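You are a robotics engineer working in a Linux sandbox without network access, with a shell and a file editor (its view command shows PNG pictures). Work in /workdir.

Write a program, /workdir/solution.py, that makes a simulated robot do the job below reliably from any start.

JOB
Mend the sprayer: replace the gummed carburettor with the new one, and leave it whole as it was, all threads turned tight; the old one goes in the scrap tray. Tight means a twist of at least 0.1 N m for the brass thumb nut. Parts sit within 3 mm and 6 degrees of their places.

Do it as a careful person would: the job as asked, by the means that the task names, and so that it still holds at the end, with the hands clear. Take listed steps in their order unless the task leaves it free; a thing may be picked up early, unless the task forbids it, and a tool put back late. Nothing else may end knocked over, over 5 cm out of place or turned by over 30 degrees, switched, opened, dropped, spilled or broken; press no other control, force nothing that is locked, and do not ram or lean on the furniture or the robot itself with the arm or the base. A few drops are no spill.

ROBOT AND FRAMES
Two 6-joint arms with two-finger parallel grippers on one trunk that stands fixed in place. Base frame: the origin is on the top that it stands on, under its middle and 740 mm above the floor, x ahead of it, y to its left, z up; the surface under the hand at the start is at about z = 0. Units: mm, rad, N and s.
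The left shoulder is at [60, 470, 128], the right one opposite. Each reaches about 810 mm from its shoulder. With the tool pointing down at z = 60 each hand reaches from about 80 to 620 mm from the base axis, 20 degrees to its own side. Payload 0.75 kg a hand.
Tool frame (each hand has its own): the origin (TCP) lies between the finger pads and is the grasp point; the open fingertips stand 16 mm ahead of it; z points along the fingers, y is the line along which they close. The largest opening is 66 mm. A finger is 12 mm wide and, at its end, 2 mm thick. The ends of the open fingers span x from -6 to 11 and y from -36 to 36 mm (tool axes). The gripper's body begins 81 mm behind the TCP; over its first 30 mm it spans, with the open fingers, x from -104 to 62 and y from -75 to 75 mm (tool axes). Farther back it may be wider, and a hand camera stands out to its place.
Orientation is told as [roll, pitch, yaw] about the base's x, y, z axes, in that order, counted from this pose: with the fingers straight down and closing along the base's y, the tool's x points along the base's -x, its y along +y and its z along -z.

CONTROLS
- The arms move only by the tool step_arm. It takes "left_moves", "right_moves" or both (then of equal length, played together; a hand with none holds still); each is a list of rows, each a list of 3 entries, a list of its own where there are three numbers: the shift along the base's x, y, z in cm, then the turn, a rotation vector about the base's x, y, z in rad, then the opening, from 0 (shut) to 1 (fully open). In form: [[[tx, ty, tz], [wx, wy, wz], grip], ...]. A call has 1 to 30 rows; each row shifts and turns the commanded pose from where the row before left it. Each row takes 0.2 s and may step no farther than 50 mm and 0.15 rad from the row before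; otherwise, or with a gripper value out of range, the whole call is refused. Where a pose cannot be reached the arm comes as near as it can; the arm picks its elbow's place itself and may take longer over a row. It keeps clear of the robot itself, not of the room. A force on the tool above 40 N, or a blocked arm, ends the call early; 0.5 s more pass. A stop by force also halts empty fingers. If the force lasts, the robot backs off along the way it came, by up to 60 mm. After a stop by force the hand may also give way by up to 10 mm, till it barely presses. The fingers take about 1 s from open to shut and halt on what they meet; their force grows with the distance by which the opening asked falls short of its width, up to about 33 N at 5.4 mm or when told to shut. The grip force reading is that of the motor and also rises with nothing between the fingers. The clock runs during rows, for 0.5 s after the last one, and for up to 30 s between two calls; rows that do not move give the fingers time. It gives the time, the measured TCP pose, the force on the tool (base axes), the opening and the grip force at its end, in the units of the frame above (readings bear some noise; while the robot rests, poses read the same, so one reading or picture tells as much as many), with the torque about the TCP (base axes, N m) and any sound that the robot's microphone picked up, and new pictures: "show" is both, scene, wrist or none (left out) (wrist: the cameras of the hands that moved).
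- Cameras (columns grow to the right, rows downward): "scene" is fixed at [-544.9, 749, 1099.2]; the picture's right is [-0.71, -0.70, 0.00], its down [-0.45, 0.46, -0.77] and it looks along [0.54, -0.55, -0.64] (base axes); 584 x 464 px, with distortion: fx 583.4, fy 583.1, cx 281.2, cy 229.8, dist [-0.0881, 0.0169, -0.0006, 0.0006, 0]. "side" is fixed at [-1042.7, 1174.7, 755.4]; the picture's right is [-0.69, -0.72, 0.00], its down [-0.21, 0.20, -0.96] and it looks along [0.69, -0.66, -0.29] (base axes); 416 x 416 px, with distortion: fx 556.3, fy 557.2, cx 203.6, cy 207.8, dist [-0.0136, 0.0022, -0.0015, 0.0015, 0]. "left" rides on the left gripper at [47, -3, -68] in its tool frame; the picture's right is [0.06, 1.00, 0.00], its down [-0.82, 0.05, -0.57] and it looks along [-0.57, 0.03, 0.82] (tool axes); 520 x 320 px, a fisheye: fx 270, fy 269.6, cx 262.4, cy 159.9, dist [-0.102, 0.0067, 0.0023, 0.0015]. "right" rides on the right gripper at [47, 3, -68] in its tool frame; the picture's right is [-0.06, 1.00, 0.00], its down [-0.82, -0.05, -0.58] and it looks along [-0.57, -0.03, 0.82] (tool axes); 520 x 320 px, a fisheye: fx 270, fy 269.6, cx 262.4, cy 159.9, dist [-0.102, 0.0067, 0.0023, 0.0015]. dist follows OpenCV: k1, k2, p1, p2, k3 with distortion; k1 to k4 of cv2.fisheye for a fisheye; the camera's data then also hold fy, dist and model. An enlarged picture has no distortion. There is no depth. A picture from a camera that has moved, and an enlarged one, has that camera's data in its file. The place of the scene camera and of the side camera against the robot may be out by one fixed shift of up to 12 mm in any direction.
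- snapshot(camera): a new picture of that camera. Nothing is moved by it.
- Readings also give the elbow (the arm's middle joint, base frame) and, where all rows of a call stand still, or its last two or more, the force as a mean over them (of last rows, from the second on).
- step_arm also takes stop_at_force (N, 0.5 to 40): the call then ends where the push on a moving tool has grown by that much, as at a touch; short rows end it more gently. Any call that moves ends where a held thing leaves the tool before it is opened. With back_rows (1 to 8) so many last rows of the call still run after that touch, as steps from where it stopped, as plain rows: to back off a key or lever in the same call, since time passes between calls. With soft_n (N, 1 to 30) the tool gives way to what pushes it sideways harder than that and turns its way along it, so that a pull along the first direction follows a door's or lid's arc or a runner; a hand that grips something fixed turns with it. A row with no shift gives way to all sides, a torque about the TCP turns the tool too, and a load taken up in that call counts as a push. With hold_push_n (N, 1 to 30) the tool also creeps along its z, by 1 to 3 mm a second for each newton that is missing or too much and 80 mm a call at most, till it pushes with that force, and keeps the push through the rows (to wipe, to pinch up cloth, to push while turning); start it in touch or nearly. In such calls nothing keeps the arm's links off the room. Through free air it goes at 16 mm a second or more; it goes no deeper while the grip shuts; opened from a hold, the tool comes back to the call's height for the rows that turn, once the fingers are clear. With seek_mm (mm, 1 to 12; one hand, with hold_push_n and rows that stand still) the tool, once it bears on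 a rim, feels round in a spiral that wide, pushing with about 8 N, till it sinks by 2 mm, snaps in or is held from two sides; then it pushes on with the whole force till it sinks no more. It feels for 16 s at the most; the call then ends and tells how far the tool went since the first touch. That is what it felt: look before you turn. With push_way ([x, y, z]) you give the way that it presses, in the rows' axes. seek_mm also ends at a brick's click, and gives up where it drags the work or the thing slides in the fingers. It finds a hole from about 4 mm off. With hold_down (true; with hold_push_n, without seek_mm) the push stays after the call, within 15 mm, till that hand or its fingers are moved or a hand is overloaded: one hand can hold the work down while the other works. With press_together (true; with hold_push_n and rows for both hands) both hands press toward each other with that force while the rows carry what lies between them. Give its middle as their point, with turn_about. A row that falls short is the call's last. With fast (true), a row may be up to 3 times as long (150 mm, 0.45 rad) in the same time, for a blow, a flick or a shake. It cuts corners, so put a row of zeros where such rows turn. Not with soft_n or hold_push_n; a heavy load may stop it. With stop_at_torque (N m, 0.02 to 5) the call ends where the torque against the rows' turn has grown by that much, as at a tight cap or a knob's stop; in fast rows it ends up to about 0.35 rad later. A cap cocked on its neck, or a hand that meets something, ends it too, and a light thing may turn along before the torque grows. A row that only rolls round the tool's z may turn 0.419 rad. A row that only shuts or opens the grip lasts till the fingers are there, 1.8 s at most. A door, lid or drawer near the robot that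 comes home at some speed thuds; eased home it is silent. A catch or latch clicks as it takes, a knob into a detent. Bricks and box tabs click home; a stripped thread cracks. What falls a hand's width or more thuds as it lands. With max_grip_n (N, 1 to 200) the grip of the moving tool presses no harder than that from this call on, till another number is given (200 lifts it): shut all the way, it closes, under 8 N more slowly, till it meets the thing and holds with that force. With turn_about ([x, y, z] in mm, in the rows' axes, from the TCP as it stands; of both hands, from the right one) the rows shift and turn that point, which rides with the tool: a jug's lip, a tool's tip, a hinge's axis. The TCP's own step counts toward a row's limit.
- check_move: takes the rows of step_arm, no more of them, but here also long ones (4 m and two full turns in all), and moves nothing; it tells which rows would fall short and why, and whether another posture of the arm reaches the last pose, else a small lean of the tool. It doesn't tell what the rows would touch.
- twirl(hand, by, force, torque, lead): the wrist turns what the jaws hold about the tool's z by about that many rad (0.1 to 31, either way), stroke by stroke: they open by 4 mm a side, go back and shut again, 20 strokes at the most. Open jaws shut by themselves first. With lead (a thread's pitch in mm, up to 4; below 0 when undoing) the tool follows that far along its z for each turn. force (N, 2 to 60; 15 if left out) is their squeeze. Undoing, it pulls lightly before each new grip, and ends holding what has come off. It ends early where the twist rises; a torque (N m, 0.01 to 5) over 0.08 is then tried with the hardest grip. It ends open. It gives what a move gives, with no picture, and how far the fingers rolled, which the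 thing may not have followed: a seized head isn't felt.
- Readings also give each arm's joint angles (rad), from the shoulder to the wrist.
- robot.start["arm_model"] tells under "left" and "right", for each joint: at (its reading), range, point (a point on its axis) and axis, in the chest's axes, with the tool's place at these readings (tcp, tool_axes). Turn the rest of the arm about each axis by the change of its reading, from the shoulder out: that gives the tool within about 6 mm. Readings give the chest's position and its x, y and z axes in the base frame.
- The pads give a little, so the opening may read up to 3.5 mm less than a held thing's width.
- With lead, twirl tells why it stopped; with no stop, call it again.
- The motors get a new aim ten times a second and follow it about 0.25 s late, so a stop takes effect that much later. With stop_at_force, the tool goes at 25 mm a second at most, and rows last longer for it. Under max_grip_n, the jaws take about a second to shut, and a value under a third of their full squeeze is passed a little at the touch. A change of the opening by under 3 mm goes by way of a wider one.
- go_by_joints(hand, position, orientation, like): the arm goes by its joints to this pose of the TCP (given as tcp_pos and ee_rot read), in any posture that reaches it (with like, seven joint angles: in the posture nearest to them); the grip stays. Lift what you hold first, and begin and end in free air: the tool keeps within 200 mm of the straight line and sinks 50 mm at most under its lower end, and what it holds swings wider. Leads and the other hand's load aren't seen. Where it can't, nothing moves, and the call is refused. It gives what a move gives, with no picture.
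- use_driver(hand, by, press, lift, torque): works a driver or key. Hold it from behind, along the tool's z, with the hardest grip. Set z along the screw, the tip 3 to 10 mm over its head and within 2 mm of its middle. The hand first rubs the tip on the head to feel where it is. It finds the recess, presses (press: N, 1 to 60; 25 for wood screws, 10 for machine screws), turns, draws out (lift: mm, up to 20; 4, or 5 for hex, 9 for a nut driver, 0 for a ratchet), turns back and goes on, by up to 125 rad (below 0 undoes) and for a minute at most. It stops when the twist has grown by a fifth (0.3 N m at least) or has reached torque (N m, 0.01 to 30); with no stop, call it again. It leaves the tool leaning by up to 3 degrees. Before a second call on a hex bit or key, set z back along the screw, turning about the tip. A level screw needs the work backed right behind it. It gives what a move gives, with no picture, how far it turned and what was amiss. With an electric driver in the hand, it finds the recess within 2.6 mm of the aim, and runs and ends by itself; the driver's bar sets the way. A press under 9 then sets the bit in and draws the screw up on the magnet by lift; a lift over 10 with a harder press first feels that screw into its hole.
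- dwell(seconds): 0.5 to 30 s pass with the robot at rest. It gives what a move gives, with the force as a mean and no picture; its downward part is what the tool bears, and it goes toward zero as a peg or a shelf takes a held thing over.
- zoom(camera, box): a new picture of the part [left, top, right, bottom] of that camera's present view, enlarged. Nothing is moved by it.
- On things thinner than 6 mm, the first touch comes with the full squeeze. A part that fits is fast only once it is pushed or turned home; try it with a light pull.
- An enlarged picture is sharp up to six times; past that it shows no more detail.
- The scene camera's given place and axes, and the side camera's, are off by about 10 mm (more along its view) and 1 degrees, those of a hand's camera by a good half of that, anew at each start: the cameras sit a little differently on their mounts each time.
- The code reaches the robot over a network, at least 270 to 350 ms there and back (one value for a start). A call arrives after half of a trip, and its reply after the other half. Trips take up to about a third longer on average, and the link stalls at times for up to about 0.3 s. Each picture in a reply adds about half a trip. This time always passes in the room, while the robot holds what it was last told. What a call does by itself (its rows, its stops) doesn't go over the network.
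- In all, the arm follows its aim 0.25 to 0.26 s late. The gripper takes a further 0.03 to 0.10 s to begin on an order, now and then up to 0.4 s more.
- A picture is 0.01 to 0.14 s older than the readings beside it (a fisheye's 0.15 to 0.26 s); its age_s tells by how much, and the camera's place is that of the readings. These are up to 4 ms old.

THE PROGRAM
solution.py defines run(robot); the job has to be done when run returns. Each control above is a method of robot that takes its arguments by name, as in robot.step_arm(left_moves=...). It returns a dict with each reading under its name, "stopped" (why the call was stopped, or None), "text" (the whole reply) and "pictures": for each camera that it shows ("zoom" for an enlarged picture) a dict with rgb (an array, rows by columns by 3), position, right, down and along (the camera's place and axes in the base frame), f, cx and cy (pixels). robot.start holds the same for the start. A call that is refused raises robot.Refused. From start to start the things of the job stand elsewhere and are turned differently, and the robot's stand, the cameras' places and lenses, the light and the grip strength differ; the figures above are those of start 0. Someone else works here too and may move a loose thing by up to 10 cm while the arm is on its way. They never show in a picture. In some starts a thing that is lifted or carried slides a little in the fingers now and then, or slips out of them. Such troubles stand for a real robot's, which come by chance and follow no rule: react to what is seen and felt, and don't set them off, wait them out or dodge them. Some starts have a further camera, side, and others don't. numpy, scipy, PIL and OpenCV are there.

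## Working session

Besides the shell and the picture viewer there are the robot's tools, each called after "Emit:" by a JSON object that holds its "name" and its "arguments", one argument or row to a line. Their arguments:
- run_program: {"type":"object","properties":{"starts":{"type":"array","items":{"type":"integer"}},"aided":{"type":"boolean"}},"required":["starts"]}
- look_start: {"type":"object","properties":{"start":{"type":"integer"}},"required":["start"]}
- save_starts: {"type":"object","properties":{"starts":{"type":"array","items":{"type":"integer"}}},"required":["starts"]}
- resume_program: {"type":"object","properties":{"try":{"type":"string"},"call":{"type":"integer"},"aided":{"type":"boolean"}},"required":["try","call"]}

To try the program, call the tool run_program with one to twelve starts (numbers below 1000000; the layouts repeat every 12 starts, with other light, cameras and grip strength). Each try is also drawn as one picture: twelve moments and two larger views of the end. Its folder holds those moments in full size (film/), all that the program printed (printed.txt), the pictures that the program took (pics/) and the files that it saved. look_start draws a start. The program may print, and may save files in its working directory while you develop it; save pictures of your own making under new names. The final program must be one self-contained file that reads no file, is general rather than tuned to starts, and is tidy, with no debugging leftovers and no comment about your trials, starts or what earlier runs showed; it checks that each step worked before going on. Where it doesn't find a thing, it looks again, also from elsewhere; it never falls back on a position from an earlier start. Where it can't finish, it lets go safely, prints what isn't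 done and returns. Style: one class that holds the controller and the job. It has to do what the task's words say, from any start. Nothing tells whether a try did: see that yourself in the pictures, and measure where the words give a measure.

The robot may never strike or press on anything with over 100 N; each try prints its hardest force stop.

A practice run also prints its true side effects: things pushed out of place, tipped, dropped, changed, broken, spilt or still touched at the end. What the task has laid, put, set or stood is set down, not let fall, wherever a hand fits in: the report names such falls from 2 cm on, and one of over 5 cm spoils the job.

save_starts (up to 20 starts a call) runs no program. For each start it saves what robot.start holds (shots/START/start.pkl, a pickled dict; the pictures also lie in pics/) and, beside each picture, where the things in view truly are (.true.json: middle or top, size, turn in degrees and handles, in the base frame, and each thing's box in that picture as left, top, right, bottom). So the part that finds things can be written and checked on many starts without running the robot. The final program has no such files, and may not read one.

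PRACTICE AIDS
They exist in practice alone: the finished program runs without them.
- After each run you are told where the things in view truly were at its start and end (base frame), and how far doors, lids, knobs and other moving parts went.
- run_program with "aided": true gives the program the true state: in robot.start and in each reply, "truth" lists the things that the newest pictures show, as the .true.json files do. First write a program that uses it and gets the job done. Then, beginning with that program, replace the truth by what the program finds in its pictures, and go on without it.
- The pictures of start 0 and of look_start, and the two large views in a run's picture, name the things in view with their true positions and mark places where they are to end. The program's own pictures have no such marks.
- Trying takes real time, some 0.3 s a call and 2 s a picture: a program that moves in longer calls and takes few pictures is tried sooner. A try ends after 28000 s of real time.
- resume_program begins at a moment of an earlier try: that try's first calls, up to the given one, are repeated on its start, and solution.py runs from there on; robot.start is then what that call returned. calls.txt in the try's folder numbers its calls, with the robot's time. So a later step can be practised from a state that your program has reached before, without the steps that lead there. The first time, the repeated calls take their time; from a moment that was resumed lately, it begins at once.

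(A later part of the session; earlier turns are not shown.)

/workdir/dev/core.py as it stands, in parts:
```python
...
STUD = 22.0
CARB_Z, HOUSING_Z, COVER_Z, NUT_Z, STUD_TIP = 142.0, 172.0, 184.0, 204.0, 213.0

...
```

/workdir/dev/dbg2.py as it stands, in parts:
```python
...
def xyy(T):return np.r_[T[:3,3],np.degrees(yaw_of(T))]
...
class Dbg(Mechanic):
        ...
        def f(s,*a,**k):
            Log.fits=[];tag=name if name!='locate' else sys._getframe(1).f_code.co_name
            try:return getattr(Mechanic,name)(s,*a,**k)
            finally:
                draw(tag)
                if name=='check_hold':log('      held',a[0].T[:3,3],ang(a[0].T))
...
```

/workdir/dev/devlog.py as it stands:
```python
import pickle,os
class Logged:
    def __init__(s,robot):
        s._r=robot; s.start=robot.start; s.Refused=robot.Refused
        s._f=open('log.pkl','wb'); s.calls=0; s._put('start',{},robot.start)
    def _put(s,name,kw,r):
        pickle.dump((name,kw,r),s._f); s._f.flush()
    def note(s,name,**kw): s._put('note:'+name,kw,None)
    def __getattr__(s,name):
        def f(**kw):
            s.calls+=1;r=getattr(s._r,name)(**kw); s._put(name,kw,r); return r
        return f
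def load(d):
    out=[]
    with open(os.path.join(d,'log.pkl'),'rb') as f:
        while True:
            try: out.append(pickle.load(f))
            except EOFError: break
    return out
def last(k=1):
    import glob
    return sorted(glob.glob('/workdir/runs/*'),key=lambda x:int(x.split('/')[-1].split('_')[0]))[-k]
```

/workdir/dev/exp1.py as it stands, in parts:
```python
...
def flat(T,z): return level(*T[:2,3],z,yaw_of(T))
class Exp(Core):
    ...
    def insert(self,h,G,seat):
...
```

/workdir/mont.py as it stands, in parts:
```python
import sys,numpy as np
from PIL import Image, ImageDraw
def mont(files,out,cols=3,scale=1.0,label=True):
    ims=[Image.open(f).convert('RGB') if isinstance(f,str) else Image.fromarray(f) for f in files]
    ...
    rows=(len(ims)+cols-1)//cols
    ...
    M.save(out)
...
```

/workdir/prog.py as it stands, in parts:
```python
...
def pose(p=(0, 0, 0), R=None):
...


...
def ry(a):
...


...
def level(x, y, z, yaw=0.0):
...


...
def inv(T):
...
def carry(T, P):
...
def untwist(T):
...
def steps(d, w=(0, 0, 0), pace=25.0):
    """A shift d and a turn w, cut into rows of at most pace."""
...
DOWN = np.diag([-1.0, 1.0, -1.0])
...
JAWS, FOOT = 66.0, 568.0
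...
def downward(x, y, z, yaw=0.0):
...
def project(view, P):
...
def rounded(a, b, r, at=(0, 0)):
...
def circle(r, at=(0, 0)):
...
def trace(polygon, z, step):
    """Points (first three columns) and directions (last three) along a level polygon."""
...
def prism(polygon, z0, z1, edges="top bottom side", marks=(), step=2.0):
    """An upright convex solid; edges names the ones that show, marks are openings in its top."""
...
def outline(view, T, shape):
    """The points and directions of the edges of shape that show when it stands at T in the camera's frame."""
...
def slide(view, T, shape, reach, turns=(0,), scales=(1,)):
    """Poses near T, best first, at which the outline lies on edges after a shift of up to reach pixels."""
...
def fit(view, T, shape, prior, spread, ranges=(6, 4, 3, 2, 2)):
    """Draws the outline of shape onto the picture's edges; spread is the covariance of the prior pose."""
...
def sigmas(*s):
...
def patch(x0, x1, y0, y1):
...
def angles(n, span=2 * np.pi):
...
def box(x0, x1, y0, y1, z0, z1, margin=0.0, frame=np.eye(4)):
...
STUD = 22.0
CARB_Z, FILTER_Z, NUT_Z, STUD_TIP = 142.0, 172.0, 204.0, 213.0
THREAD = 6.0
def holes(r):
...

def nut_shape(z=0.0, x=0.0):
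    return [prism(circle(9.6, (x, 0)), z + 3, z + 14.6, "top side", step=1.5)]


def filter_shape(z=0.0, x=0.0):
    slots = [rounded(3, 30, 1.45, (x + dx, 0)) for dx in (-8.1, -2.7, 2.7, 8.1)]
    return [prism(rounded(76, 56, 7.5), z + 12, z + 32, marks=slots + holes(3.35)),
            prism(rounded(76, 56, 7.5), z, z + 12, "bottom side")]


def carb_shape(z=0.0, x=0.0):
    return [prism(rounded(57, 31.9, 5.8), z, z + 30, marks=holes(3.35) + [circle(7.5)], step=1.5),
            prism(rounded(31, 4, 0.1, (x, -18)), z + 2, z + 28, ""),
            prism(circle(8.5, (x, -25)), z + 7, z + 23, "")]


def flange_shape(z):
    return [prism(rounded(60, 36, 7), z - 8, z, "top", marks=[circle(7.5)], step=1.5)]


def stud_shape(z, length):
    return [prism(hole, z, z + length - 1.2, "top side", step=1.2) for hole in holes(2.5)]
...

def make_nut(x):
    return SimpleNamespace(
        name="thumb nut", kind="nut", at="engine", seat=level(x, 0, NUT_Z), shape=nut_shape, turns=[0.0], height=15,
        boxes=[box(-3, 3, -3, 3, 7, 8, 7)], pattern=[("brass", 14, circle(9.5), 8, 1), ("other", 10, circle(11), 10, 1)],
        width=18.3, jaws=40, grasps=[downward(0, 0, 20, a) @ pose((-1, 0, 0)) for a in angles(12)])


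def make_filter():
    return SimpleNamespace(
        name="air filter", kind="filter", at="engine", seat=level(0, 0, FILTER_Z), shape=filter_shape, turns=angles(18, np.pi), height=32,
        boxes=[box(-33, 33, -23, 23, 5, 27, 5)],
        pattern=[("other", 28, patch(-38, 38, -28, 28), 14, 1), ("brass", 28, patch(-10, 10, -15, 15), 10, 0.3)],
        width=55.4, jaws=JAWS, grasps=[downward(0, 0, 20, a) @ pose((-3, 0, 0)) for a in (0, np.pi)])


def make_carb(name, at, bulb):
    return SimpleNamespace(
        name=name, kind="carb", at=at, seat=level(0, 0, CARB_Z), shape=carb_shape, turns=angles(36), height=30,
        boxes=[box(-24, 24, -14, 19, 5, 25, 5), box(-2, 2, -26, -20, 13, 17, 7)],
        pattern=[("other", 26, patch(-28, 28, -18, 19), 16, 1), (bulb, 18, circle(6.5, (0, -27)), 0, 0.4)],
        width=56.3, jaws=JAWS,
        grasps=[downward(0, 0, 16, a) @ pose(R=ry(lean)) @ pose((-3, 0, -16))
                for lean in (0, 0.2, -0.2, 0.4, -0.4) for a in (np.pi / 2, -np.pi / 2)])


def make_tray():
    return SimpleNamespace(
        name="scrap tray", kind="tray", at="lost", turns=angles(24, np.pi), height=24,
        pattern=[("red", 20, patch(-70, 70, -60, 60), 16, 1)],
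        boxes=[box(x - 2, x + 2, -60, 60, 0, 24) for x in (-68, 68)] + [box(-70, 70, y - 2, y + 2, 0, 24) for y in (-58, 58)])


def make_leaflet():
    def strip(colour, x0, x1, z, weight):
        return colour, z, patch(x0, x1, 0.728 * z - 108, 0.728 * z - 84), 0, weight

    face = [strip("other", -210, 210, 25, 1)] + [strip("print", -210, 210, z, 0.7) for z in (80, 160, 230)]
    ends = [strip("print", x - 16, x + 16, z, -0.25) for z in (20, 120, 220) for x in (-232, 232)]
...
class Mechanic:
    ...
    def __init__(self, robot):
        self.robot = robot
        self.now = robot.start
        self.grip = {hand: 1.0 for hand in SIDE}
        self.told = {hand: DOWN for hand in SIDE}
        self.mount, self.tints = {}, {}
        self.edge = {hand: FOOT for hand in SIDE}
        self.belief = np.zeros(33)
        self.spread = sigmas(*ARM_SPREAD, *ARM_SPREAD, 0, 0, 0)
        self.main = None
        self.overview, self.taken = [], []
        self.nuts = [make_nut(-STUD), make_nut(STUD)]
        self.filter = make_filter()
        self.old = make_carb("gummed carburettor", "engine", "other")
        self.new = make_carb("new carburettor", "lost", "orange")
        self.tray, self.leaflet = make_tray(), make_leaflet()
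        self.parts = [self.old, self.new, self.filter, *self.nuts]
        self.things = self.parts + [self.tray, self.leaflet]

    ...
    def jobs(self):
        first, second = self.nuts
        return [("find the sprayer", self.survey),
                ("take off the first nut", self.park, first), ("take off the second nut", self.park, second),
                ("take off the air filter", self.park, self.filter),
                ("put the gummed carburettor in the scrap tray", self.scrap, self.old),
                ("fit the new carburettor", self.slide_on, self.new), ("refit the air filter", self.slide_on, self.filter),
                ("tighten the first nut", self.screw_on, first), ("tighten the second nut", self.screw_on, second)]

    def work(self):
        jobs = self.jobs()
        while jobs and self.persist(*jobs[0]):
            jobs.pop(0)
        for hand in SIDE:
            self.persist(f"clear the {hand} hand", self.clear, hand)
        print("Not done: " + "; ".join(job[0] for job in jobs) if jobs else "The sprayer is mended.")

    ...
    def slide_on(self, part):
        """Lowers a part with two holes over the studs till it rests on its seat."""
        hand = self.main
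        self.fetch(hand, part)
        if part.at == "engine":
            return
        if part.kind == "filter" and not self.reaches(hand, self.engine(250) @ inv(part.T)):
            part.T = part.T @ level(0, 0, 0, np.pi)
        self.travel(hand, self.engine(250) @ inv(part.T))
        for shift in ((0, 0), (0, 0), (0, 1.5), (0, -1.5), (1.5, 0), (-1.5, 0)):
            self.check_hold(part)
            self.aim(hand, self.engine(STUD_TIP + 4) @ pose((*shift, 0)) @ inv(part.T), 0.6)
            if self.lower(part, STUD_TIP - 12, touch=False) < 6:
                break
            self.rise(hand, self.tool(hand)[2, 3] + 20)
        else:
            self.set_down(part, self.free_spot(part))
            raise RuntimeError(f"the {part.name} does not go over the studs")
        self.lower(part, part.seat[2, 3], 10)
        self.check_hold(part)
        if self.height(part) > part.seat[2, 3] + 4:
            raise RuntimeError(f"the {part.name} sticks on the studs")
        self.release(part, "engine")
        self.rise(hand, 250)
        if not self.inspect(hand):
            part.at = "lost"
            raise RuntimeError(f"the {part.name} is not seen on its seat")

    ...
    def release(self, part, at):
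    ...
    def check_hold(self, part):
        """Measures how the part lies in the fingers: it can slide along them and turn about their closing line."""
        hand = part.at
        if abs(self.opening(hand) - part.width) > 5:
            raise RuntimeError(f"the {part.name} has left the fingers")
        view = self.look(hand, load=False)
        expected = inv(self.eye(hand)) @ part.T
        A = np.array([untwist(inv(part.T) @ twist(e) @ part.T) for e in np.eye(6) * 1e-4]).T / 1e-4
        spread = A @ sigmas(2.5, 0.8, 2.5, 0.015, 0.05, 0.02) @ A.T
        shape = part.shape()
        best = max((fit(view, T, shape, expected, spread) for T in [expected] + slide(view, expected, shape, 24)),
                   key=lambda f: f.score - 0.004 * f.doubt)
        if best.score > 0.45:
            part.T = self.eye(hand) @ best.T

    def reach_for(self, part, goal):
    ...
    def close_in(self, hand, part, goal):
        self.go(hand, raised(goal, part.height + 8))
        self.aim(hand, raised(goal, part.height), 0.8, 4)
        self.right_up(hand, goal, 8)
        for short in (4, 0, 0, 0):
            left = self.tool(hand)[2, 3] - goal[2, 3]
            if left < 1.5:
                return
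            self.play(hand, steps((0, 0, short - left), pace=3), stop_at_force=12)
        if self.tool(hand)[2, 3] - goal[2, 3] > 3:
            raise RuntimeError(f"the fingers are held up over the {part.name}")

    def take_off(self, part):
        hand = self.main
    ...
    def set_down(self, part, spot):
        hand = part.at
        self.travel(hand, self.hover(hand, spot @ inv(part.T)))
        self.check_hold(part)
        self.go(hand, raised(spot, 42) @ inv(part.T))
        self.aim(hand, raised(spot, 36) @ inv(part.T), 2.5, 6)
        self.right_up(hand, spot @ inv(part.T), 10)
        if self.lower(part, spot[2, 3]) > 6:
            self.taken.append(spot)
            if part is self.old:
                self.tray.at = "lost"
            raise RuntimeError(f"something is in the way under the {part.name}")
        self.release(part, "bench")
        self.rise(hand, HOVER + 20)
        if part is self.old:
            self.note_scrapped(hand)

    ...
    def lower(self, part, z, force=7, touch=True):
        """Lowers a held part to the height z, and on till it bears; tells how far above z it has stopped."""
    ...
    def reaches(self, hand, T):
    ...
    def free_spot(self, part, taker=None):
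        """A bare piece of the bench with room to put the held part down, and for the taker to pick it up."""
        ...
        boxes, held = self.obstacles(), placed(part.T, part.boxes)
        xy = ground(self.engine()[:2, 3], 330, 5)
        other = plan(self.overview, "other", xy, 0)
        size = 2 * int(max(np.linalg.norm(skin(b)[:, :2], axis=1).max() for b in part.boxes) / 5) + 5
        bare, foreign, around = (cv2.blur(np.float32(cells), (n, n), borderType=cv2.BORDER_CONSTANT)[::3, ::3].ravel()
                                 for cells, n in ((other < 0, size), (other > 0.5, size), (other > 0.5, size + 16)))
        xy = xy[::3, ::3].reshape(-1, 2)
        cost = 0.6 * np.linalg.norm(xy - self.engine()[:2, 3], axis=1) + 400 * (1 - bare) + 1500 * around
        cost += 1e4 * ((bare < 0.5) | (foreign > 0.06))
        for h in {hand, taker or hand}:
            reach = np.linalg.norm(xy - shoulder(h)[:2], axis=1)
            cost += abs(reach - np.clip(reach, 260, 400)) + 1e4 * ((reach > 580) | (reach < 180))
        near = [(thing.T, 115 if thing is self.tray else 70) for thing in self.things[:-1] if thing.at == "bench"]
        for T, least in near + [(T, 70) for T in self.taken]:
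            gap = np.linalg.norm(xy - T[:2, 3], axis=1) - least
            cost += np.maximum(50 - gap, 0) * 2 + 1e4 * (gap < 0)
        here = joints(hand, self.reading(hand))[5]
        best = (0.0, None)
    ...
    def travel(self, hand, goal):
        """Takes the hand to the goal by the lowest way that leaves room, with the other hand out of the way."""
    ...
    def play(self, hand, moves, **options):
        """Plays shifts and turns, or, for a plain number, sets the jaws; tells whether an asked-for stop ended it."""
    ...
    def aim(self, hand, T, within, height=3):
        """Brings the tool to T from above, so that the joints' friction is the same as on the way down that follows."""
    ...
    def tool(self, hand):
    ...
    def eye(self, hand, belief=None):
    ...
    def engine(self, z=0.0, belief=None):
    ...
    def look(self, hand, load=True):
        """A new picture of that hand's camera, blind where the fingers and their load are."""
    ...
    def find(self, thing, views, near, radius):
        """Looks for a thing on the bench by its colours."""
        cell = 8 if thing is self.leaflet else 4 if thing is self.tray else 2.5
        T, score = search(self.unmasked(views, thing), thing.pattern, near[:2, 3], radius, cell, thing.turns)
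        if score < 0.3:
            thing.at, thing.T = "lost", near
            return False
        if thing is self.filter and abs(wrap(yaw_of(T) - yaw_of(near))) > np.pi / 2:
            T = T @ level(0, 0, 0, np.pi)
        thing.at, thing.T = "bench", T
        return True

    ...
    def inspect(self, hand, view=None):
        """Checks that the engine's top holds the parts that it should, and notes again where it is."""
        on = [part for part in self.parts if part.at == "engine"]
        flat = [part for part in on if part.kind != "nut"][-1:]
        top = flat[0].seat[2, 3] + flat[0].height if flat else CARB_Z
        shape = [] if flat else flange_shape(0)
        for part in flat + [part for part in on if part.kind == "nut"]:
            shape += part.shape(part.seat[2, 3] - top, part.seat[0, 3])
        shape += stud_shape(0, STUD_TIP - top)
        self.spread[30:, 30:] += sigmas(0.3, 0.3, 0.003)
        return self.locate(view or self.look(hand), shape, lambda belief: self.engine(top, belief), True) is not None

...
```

View /tmp/m.png

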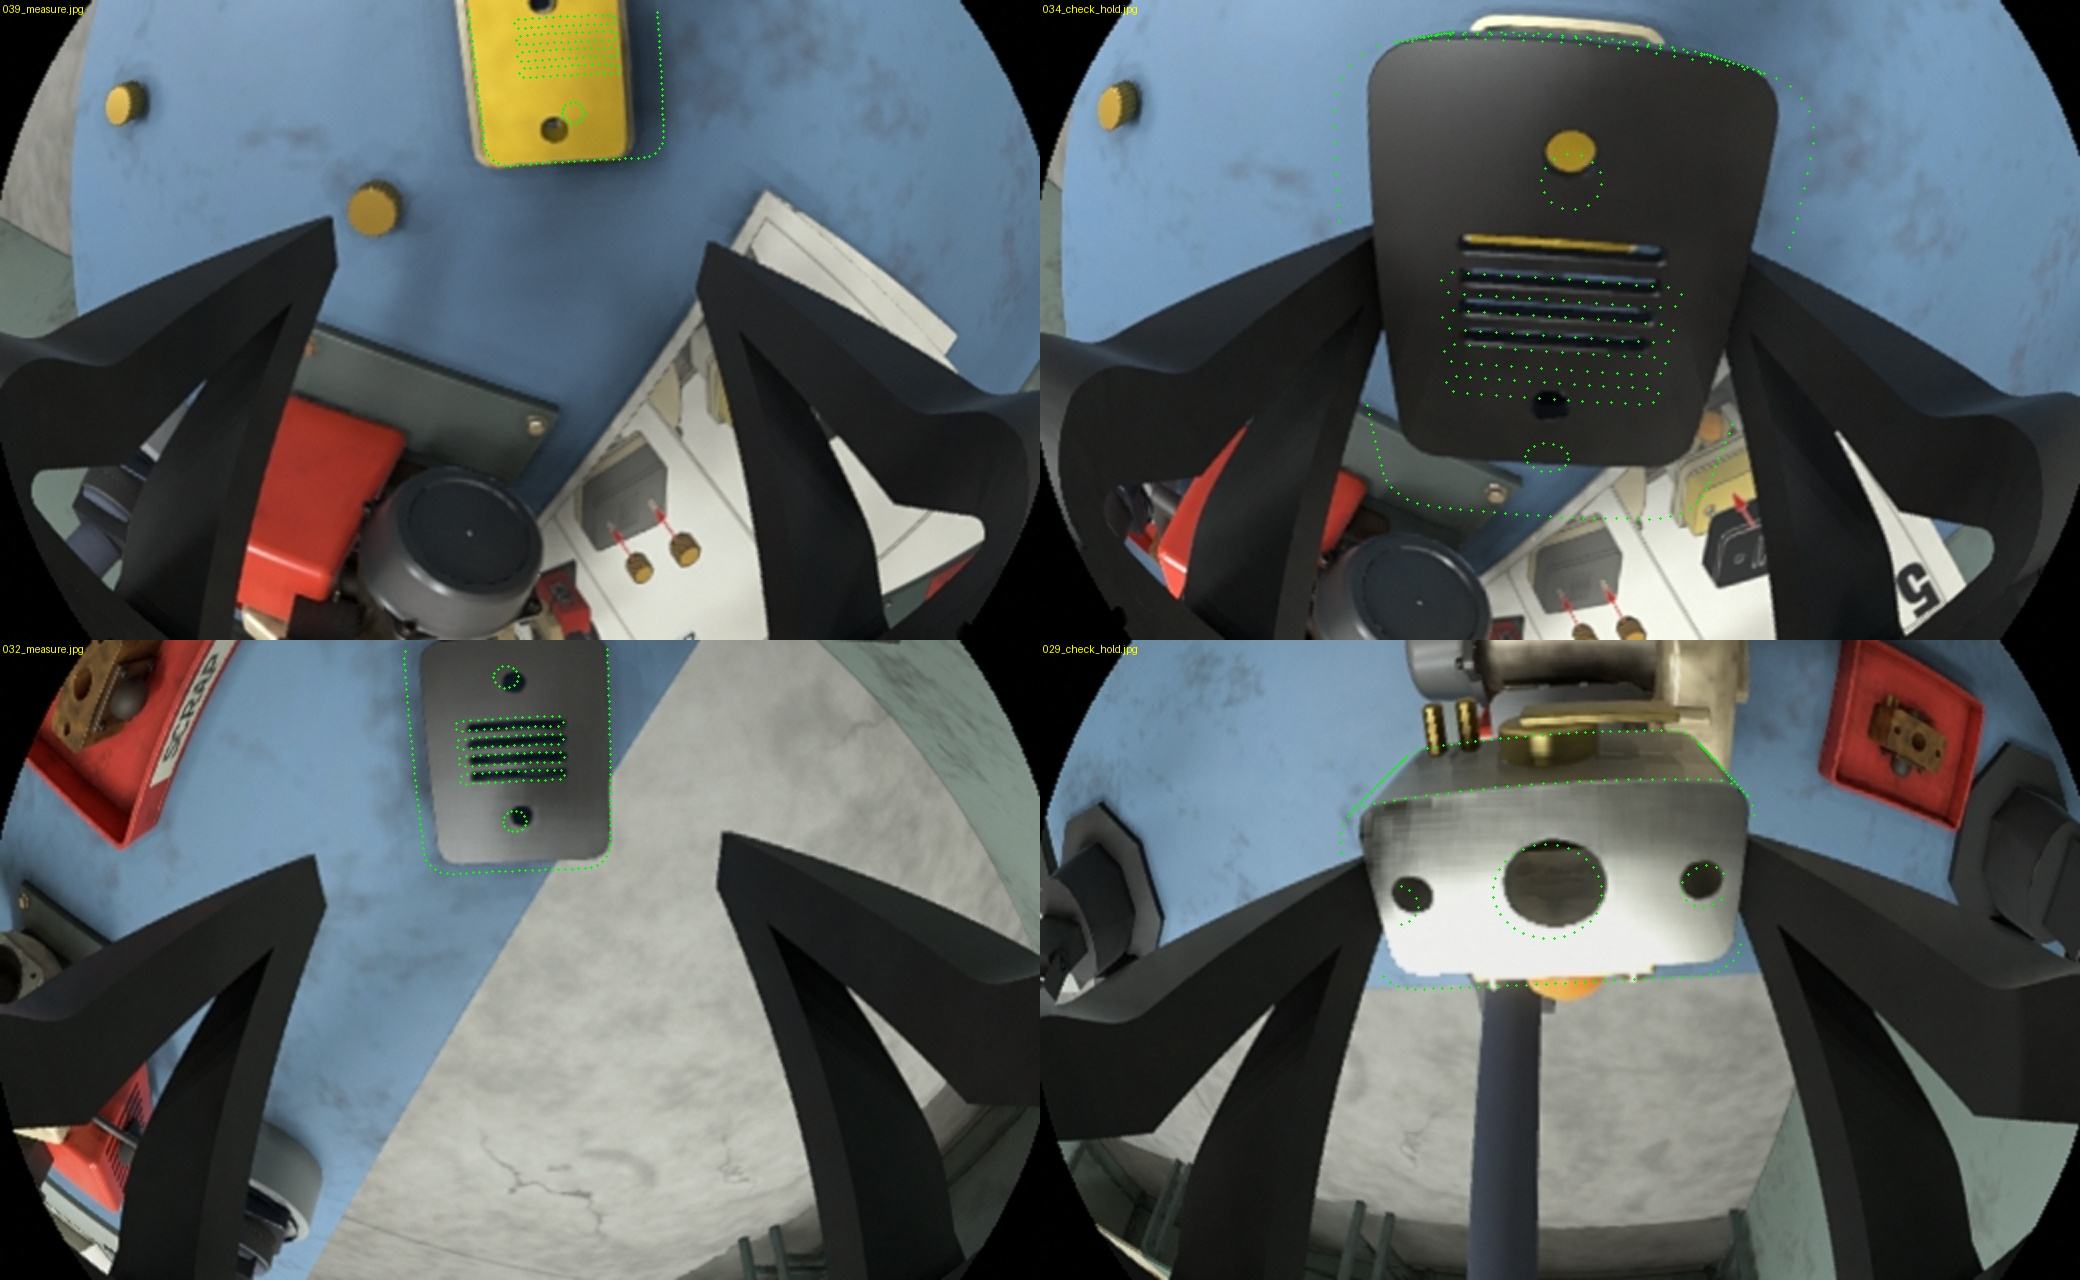

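```bash
cd /workdir && cat > dev/rp.py <<'EOF'
import sys;sys.path.insert(0,'/workdir/dev')
from dbg2 import *
import devlog
from types import SimpleNamespace as NS
def setup(run,ck):
    L=devlog.load(run)
    m=Dbg(NS(start=L[0][2],calls=0));d=pickle.load(open(f'{run}/ck{ck}.pkl','rb'))
    for k in('belief','spread','mount','tints','main','edge','overview'):
        if k in d:setattr(m,k,d[k])
    return m,L,d
def at(m,L,i):
    j=i-1
    while L[j][0]=='snapshot':j-=1
    m.now=L[j][2];m.robot.snapshot=lambda camera:L[i][2]
    return L[i][1]['camera']
def overlay(view,T,shape,k=4,box=None):
    im=cv2.resize(view.rgb,None,fx=k,fy=k,interpolation=cv2.INTER_CUBIC)
    P,_=outline(view,T,shape);uv=(project(view,carry(T,P))+.5)*k-.5
    for p in uv:cv2.circle(im,(int(round(p[0])),int(round(p[1]))),1,(255,0,0),-1)
    if box:
        a=np.maximum(uv.min(0)-40,0).astype(int);b=(uv.max(0)+40).astype(int);im=im[a[1]:b[1],a[0]:b[0]]
    return im[...,::-1]
EOF
cat > dev/t14.py <<'EOF'
from rp import *
m,L,d=setup('runs/023_start106',6)
def hs(r=4.5,hr=3.5,top=24.5,a=66,b=46):
    return [prism(rounded(a,b,r),3.5,top,"top side",marks=holes(hr)),prism(rounded(76,56,7.5),0,12)]
T0=d['filter'].T;print(xyy(T0))
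n=0
for i in range(243,262):
    if L[i][0]!='snapshot':continue
    h=at(m,L,i);v=m.look(h);E=inv(v.pose)@T0
    P,_=outline(v,E,hs())
    if len(P)<60:continue
    best=max((fit(v,T,hs(),E,sigmas(6,6,2,.02,.02,.1)) for T in [E]+slide(v,E,hs(),24)),key=lambda f:f.score)
    print(i,len(P),'%.2f'%best.score,xyy(v.pose@best.T))
    cv2.imwrite(f'/tmp/h{n}.png',overlay(v,best.T,hs(),6,1));n+=1
EOF
python3 dev/t14.py; python3 mont.py 3 1 /tmp/h[0-5].png
```

```text
[163.1 285.2   0.  -60. ]
243 296 0.83 [153.  286.4   0.3 -60.2]
245 200 0.82 [153.6 288.9  -0.2 -60.8]
247 292 0.94 [153.  286.5   0.8 -60.8]
249 315 0.90 [152.2 287.6   0.7 -61.1]
253 65 1.00 [157.5 285.5  -0.1 -61.4]
255 345 0.86 [152.5 286.3   0.4 -60.9]
257 323 0.86 [153.3 286.    0.5 -60.9]
259 286 0.90 [153.5 288.6   0.4 -60.4]
261 323 0.84 [152.7 285.5   0.7 -60.8]
```

View /tmp/m.png

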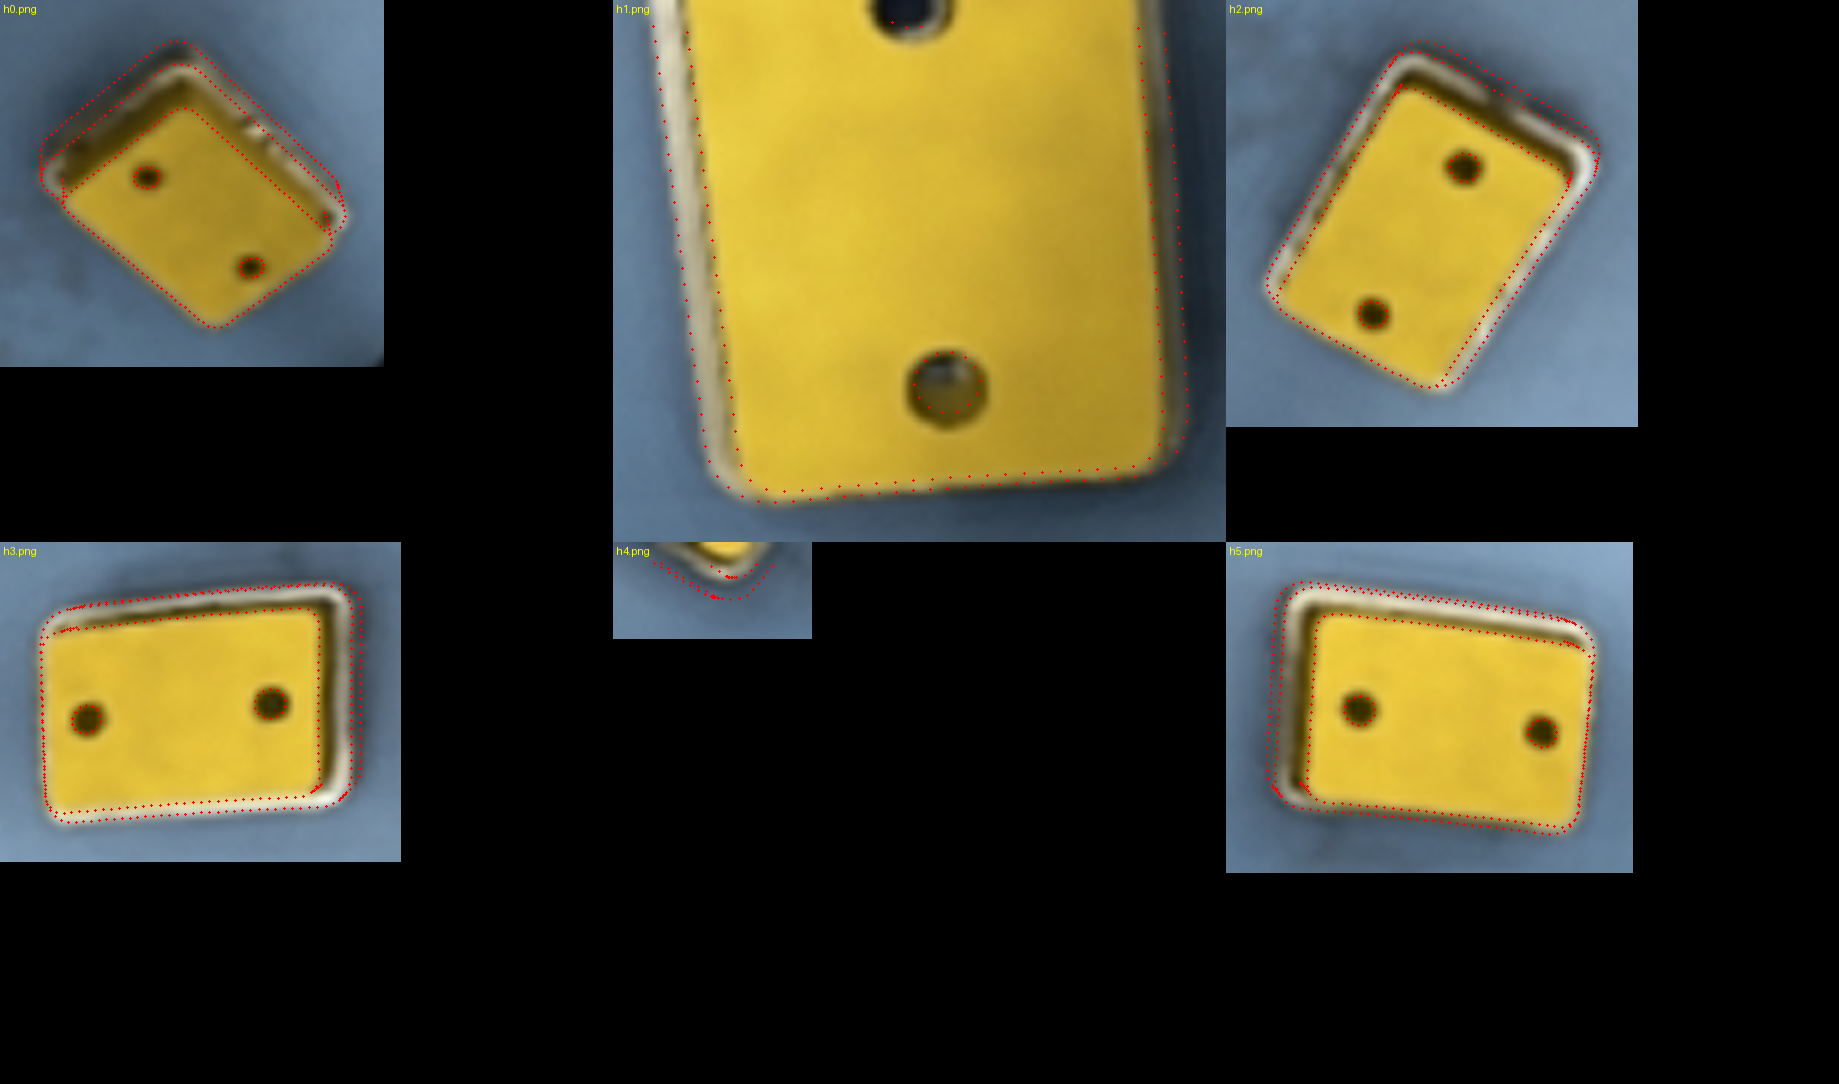

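```bash
cd /workdir && cp prog.py dev/prog_v2.py && python3 - <<'EOF'
s=open('prog.py').read()
def rep(a,b,n=1):
    global s
    assert s.count(a)==n,(a,s.count(a))
    s=s.replace(a,b)
rep('''CARB_Z, FILTER_Z, NUT_Z, STUD_TIP = 142.0, 172.0, 204.0, 213.0''','''CARB_Z, HOUSING_Z, COVER_Z, NUT_Z, STUD_TIP = 142.0, 172.0, 184.0, 204.0, 213.0''')
a=s.index('def nut_shape');b=s.index('def flange_shape')
s=s[:a]+'''def nut_shape(z=0.0, x=0.0):
    return [prism(circle(9.6, (x, 0)), z + 3, z + 14.6, "top side", step=1.5)]


def cover_shape(z=0.0):
    slots = [rounded(3, 30, 1.45, (x, 0)) for x in (-8.1, -2.7, 2.7, 8.1)]
    return [prism(rounded(76, 56, 7.5), z, z + 20, marks=slots + holes(3.35))]


def housing_shape(z=0.0):
    foam = prism(rounded(66, 46, 4.2), z + 3.5, z + 24.5, "top side", marks=holes(4.4))
    return [foam, prism(rounded(76, 56, 7.5), z, z + 12)]


def carb_shape(z=0.0):
    return [prism(rounded(57, 31.9, 5.8), z, z + 30, marks=holes(3.35) + [circle(7.5)], step=1.5),
            prism(rounded(31, 4, 0.1, (0, -18)), z + 2, z + 28, ""),
            prism(circle(8.5, (0, -25)), z + 7, z + 23, "")]


'''+s[b:]
a=s.index('def make_nut');b=s.index('def make_tray')
s=s[:a]+'''def make_nut(x):
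    return SimpleNamespace(
        name="thumb nut", kind="nut", at="engine", seat=level(x, 0, NUT_Z), shape=nut_shape, turns=[0.0], height=15,
        boxes=[box(-3, 3, -3, 3, 7, 8, 7)],
        pattern=[("brass", 14, circle(9.5), 8, 1), ("other", 10, circle(11), 10, 1)],
        width=18.3, jaws=40, grasps=[downward(0, 0, 20, a) @ pose((-1, 0, 0)) for a in angles(12)])


def make_shell(name, seat, shape, height, hollow, tips, pattern):
    """A half of the air filter; hollow is how high its holes begin, and tips how high the fingers end."""
    return SimpleNamespace(
        name=name, kind="shell", at="engine", seat=level(0, 0, seat), shape=shape, turns=angles(18, np.pi),
        height=height, hollow=hollow, boxes=[box(-33, 33, -23, 23, 5, height - 5, 5)], pattern=pattern,
        width=55.4, jaws=JAWS, grasps=[downward(0, 0, 16 + tips, a) @ pose((-3, 0, 0)) for a in (0, np.pi)])


def make_cover():
    pattern = [("other", 17, patch(-38, 38, -28, 28), 14, 1), ("brass", 20, patch(-30, 30, -20, 20), 0, -0.3)]
    return make_shell("filter cover", COVER_Z, cover_shape, 20, 12.5, 4.5, pattern)


def make_housing():
    pattern = [("other", 16, patch(-38, 38, -28, 28), 14, 0.5), ("brass", 23, patch(-33, 33, -23, 23), 12, 1)]
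    return make_shell("filter housing with its foam", HOUSING_Z, housing_shape, 24.5, 0, -0.5, pattern)


def make_carb(name, at, bulb):
    return SimpleNamespace(
        name=name, kind="carb", at=at, seat=level(0, 0, CARB_Z), shape=carb_shape, turns=angles(36),
        height=30, hollow=0, boxes=[box(-24, 24, -14, 19, 5, 25, 5), box(-2, 2, -26, -20, 13, 17, 7)],
        pattern=[("other", 26, patch(-28, 28, -18, 19), 16, 1), (bulb, 18, circle(6.5, (0, -27)), 0, 0.4)],
        width=56.3, jaws=JAWS,
        grasps=[downward(0, 0, 12, a) @ pose(R=ry(lean)) @ pose((-3, 0, -16))
                for lean in (0, 0.2, -0.2, 0.4, -0.4) for a in (np.pi / 2, -np.pi / 2)])


'''+s[b:]
rep('''        self.filter = make_filter()
''','''        self.cover, self.housing = make_cover(), make_housing()
''')
rep('''self.parts = [self.old, self.new, self.filter, *self.nuts]''','''self.parts = [self.old, self.new, self.housing, self.cover, *self.nuts]''')
a=s.index('        return [("find the sprayer"');b=s.index('    def work(self)')
s=s[:a]+'''        return [("find the sprayer", self.survey),
                ("take off the first nut", self.park, first),
                ("take off the second nut", self.park, second),
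                ("take off the filter cover", self.park, self.cover),
                ("take off the filter housing", self.park, self.housing),
                ("put the gummed carburettor in the scrap tray", self.scrap, self.old),
                ("fit the new carburettor", self.slide_on, self.new),
                ("refit the filter housing", self.slide_on, self.housing),
                ("refit the filter cover", self.slide_on, self.cover),
                ("tighten the first nut", self.screw_on, first),
                ("tighten the second nut", self.screw_on, second)]

'''+s[b:]
a=s.index('        if part.kind == "filter" and not');b=s.index('        self.release(part, "engine")')
s=s[:a]+'''        if part.kind == "shell" and not self.reaches(hand, self.engine(250) @ inv(part.T)):
            part.T = part.T @ level(0, 0, 0, np.pi)
        self.travel(hand, self.engine(250) @ inv(part.T))
        entry = STUD_TIP - part.hollow
        for shift in ((0, 0), (0, 0), (0, 1.5), (0, -1.5), (1.5, 0), (-1.5, 0)):
            self.check_hold(part)
            self.aim(hand, self.engine(entry + 4) @ pose((*shift, 0)) @ inv(part.T), 0.6)
            if self.lower(part, entry - 12, touch=False) < 6:
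                self.lower(part, part.seat[2, 3], 10)
                self.check_hold(part)
                if self.height(part) < part.seat[2, 3] + 4:
                    break
            self.play(hand, steps((0, 0, STUD_TIP + 24 - self.height(part)), pace=5))
        else:
            self.set_down(part, self.free_spot(part))
            raise RuntimeError(f"the {part.name} does not go over the studs")
'''+s[b:]
rep('''        expected = inv(self.eye(hand)) @ part.T
        A = np''','''        A = np''')
rep('''        shape = part.shape()
        best = max((fit(view, T, shape, expected, spread) for T in [expected] + slide(view, expected, shape, 24)),
                   key=lambda f: f.score - 0.004 * f.doubt)
        if best.score > 0.45:
            part.T = self.eye(hand) @ best.T
''','''        shape, rated = part.shape(), []
        for sunk in (0, 5, 10):
            expected = inv(self.eye(hand)) @ part.T @ pose((0, 0, -sunk))
            for T in [expected] + slide(view, expected, shape, 24):
                found = fit(view, T, shape, expected, spread)
                rated.append((found.score - 0.004 * (found.doubt + sunk), found))
        best = max(rated, key=lambda r: r[0])[1]
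        if best.score > 0.45:
            part.T = self.eye(hand) @ best.T
''')
rep('''            if left < 1.5:
                return
            self.play(hand, steps((0, 0, short - left), pace=3), stop_at_force=12)
        if self.tool(hand)[2, 3] - goal[2, 3] > 3:
''','''            if left < 1.5:
                return
            felt = self.play(hand, steps((0, 0, short - left), pace=3), stop_at_force=12)
            if (felt or self.tool(hand)[2, 3] - goal[2, 3] > left - 0.3) and left < 3:
                return
        if self.tool(hand)[2, 3] - goal[2, 3] > 3:
''')
rep('''        if self.lower(part, spot[2, 3]) > 6:
            self.taken''','''        if self.lower(part, spot[2, 3]) > 6:
            self.check_hold(part)
        if self.height(part) > spot[2, 3] + 6:
            self.taken''')
rep('''if thing is self.filter and abs''','''if thing.kind == "shell" and abs''')
rep('''        flat = [part for part in on if part.kind != "nut"][-1:]
        top = flat[0].seat[2, 3] + flat[0].height if flat else CARB_Z
        shape = [] if flat else flange_shape(0)
        for part in flat + [part for part in on if part.kind == "nut"]:
            shape += part.shape(part.seat[2, 3] - top, part.seat[0, 3])
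        shape += stud_shape(0, STUD_TIP - top)
''','''        flat = [part for part in on if part.kind != "nut"]
        top = flat[-1].seat[2, 3] + flat[-1].height if flat else CARB_Z
        shape = flat[-1].shape(-flat[-1].height) if flat else flange_shape(0)
        shape += [solid for nut in self.nuts if nut.at == "engine" for solid in nut.shape(0, nut.seat[0, 3])]
        shape += stud_shape(0, STUD_TIP - top)
''')
rep('''        cost += 1e4 * ((bare < 0.5) | (foreign > 0.06))
''','''        cost += 1e4 * ((bare < 0.5) | (foreign > 0.06) | (xy[:, 0] < 2.5 * size - 40))
''')
open('prog.py','w').write(s)
EOF
grep -n "filter\b" prog.py | head -20
cat > dev/t15.py <<'EOF'
from rp import *
import re,glob
Log.f=open('/dev/null','w');Log.dir=None
for run in sys.argv[1:]:
    m,L,d=setup(run,2)
    lines=open(run+'/trace.txt').read().split('\n');job=''
    for k,l in enumerate(lines):
        if l.startswith('=='):job=l
        if re.match(r' ?\s*\d+ t=',l):call=int(l.split()[0])
        if 'check_hold' in l:
            v=[float(x) for x in re.findall(r'-?\d+\.\d*',lines[k+1])]
            T=pose(v[:3],Rotation.from_euler('xyz',v[3:],degrees=True).as_matrix()@DOWN)
            if 'nut' in job:p=m.nuts[0]
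            elif 'filter' in job:p=m.cover;T=T@pose((0,0,12))
            else:p=m.old
            i=call+1
            while L[i][0]!='snapshot':i+=1
            h=at(m,L,i);p.at=h;out=[]
            for dz in (0,4,9):
                p.T=T@pose((0,0,dz));m.check_hold(p);e=untwist(inv(T)@p.T);out.append('%s'%np.r_[e[:3],np.degrees(np.linalg.norm(e[3:]))])
                if dz==0:e0=e
            p.at='bench';p.T=level(0,0,0)
            print(run[-3:],i,p.kind,l.split()[3],*out)
EOF
for r in runs/024_start101 runs/024_start108 runs/023_start106 runs/022_start111; do (OMP_NUM_THREADS=1 python3 dev/t15.py $r > /tmp/o_$(basename $r).txt 2>&1 &) ; done; sleep 100; cat /tmp/o_*.txt
```

```text
1:"""Mends the sprayer: swaps its gummed carburettor for the new one and puts filter and nuts back."""
551:    """A half of the air filter; hollow is how high its holes begin, and tips how high the fingers end."""
560:    return make_shell("filter cover", COVER_Z, cover_shape, 20, 12.5, 4.5, pattern)
565:    return make_shell("filter housing with its foam", HOUSING_Z, housing_shape, 24.5, 0, -0.5, pattern)
644:                ("take off the filter cover", self.park, self.cover),
645:                ("take off the filter housing", self.park, self.housing),
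648:                ("refit the filter housing", self.slide_on, self.housing),
649:                ("refit the filter cover", self.slide_on, self.cover),
Traceback (most recent call last):
  File "/workdir/dev/t15.py", line 5, in <module>
    m,L,d=setup(run,2)
          ~~~~~^^^^^^^
  File "/workdir/dev/rp.py", line 7, in setup
    m=Dbg(NS(start=L[0][2],calls=0));d=pickle.load(open(f'{run}/ck{ck}.pkl','rb'))
                                       ~~~~~~~~~~~^^^^^^^^^^^^^^^^^^^^^^^^^^^^^^^^
AttributeError: Can't get attribute 'filter_shape' on <module 'prog' from '/workdir/prog.py'>
Traceback (most recent call last):
  File "/workdir/dev/t15.py", line 5, in <module>
    m,L,d=setup(run,2)
          ~~~~~^^^^^^^
  File "/workdir/dev/rp.py", line 7, in setup
    m=Dbg(NS(start=L[0][2],calls=0));d=pickle.load(open(f'{run}/ck{ck}.pkl','rb'))
                                       ~~~~~~~~~~~^^^^^^^^^^^^^^^^^^^^^^^^^^^^^^^^
AttributeError: Can't get attribute 'filter_shape' on <module 'prog' from '/workdir/prog.py'>
Traceback (most recent call last):
  File "/workdir/dev/t15.py", line 5, in <module>
    m,L,d=setup(run,2)
          ~~~~~^^^^^^^
  File "/workdir/dev/rp.py", line 7, in setup
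    m=Dbg(NS(start=L[0][2],calls=0));d=pickle.load(open(f'{run}/ck{ck}.pkl','rb'))
                                       ~~~~~~~~~~~^^^^^^^^^^^^^^^^^^^^^^^^^^^^^^^^
AttributeError: Can't get attribute 'filter_shape' on <module 'prog' from '/workdir/prog.py'>
Traceback (most recent call last):
  File "/workdir/dev/t15.py", line 5, in <module>
    m,L,d=setup(run,2)
          ~~~~~^^^^^^^
  File "/workdir/dev/rp.py", line 7, in setup
    m=Dbg(NS(start=L[0][2],calls=0));d=pickle.load(open(f'{run}/ck{ck}.pkl','rb'))
                                       ~~~~~~~~~~~^^^^^^^^^^^^^^^^^^^^^^^^^^^^^^^^
AttributeError: Can't get attribute 'filter_shape' on <module 'prog' from '/workdir/prog.py'>
```

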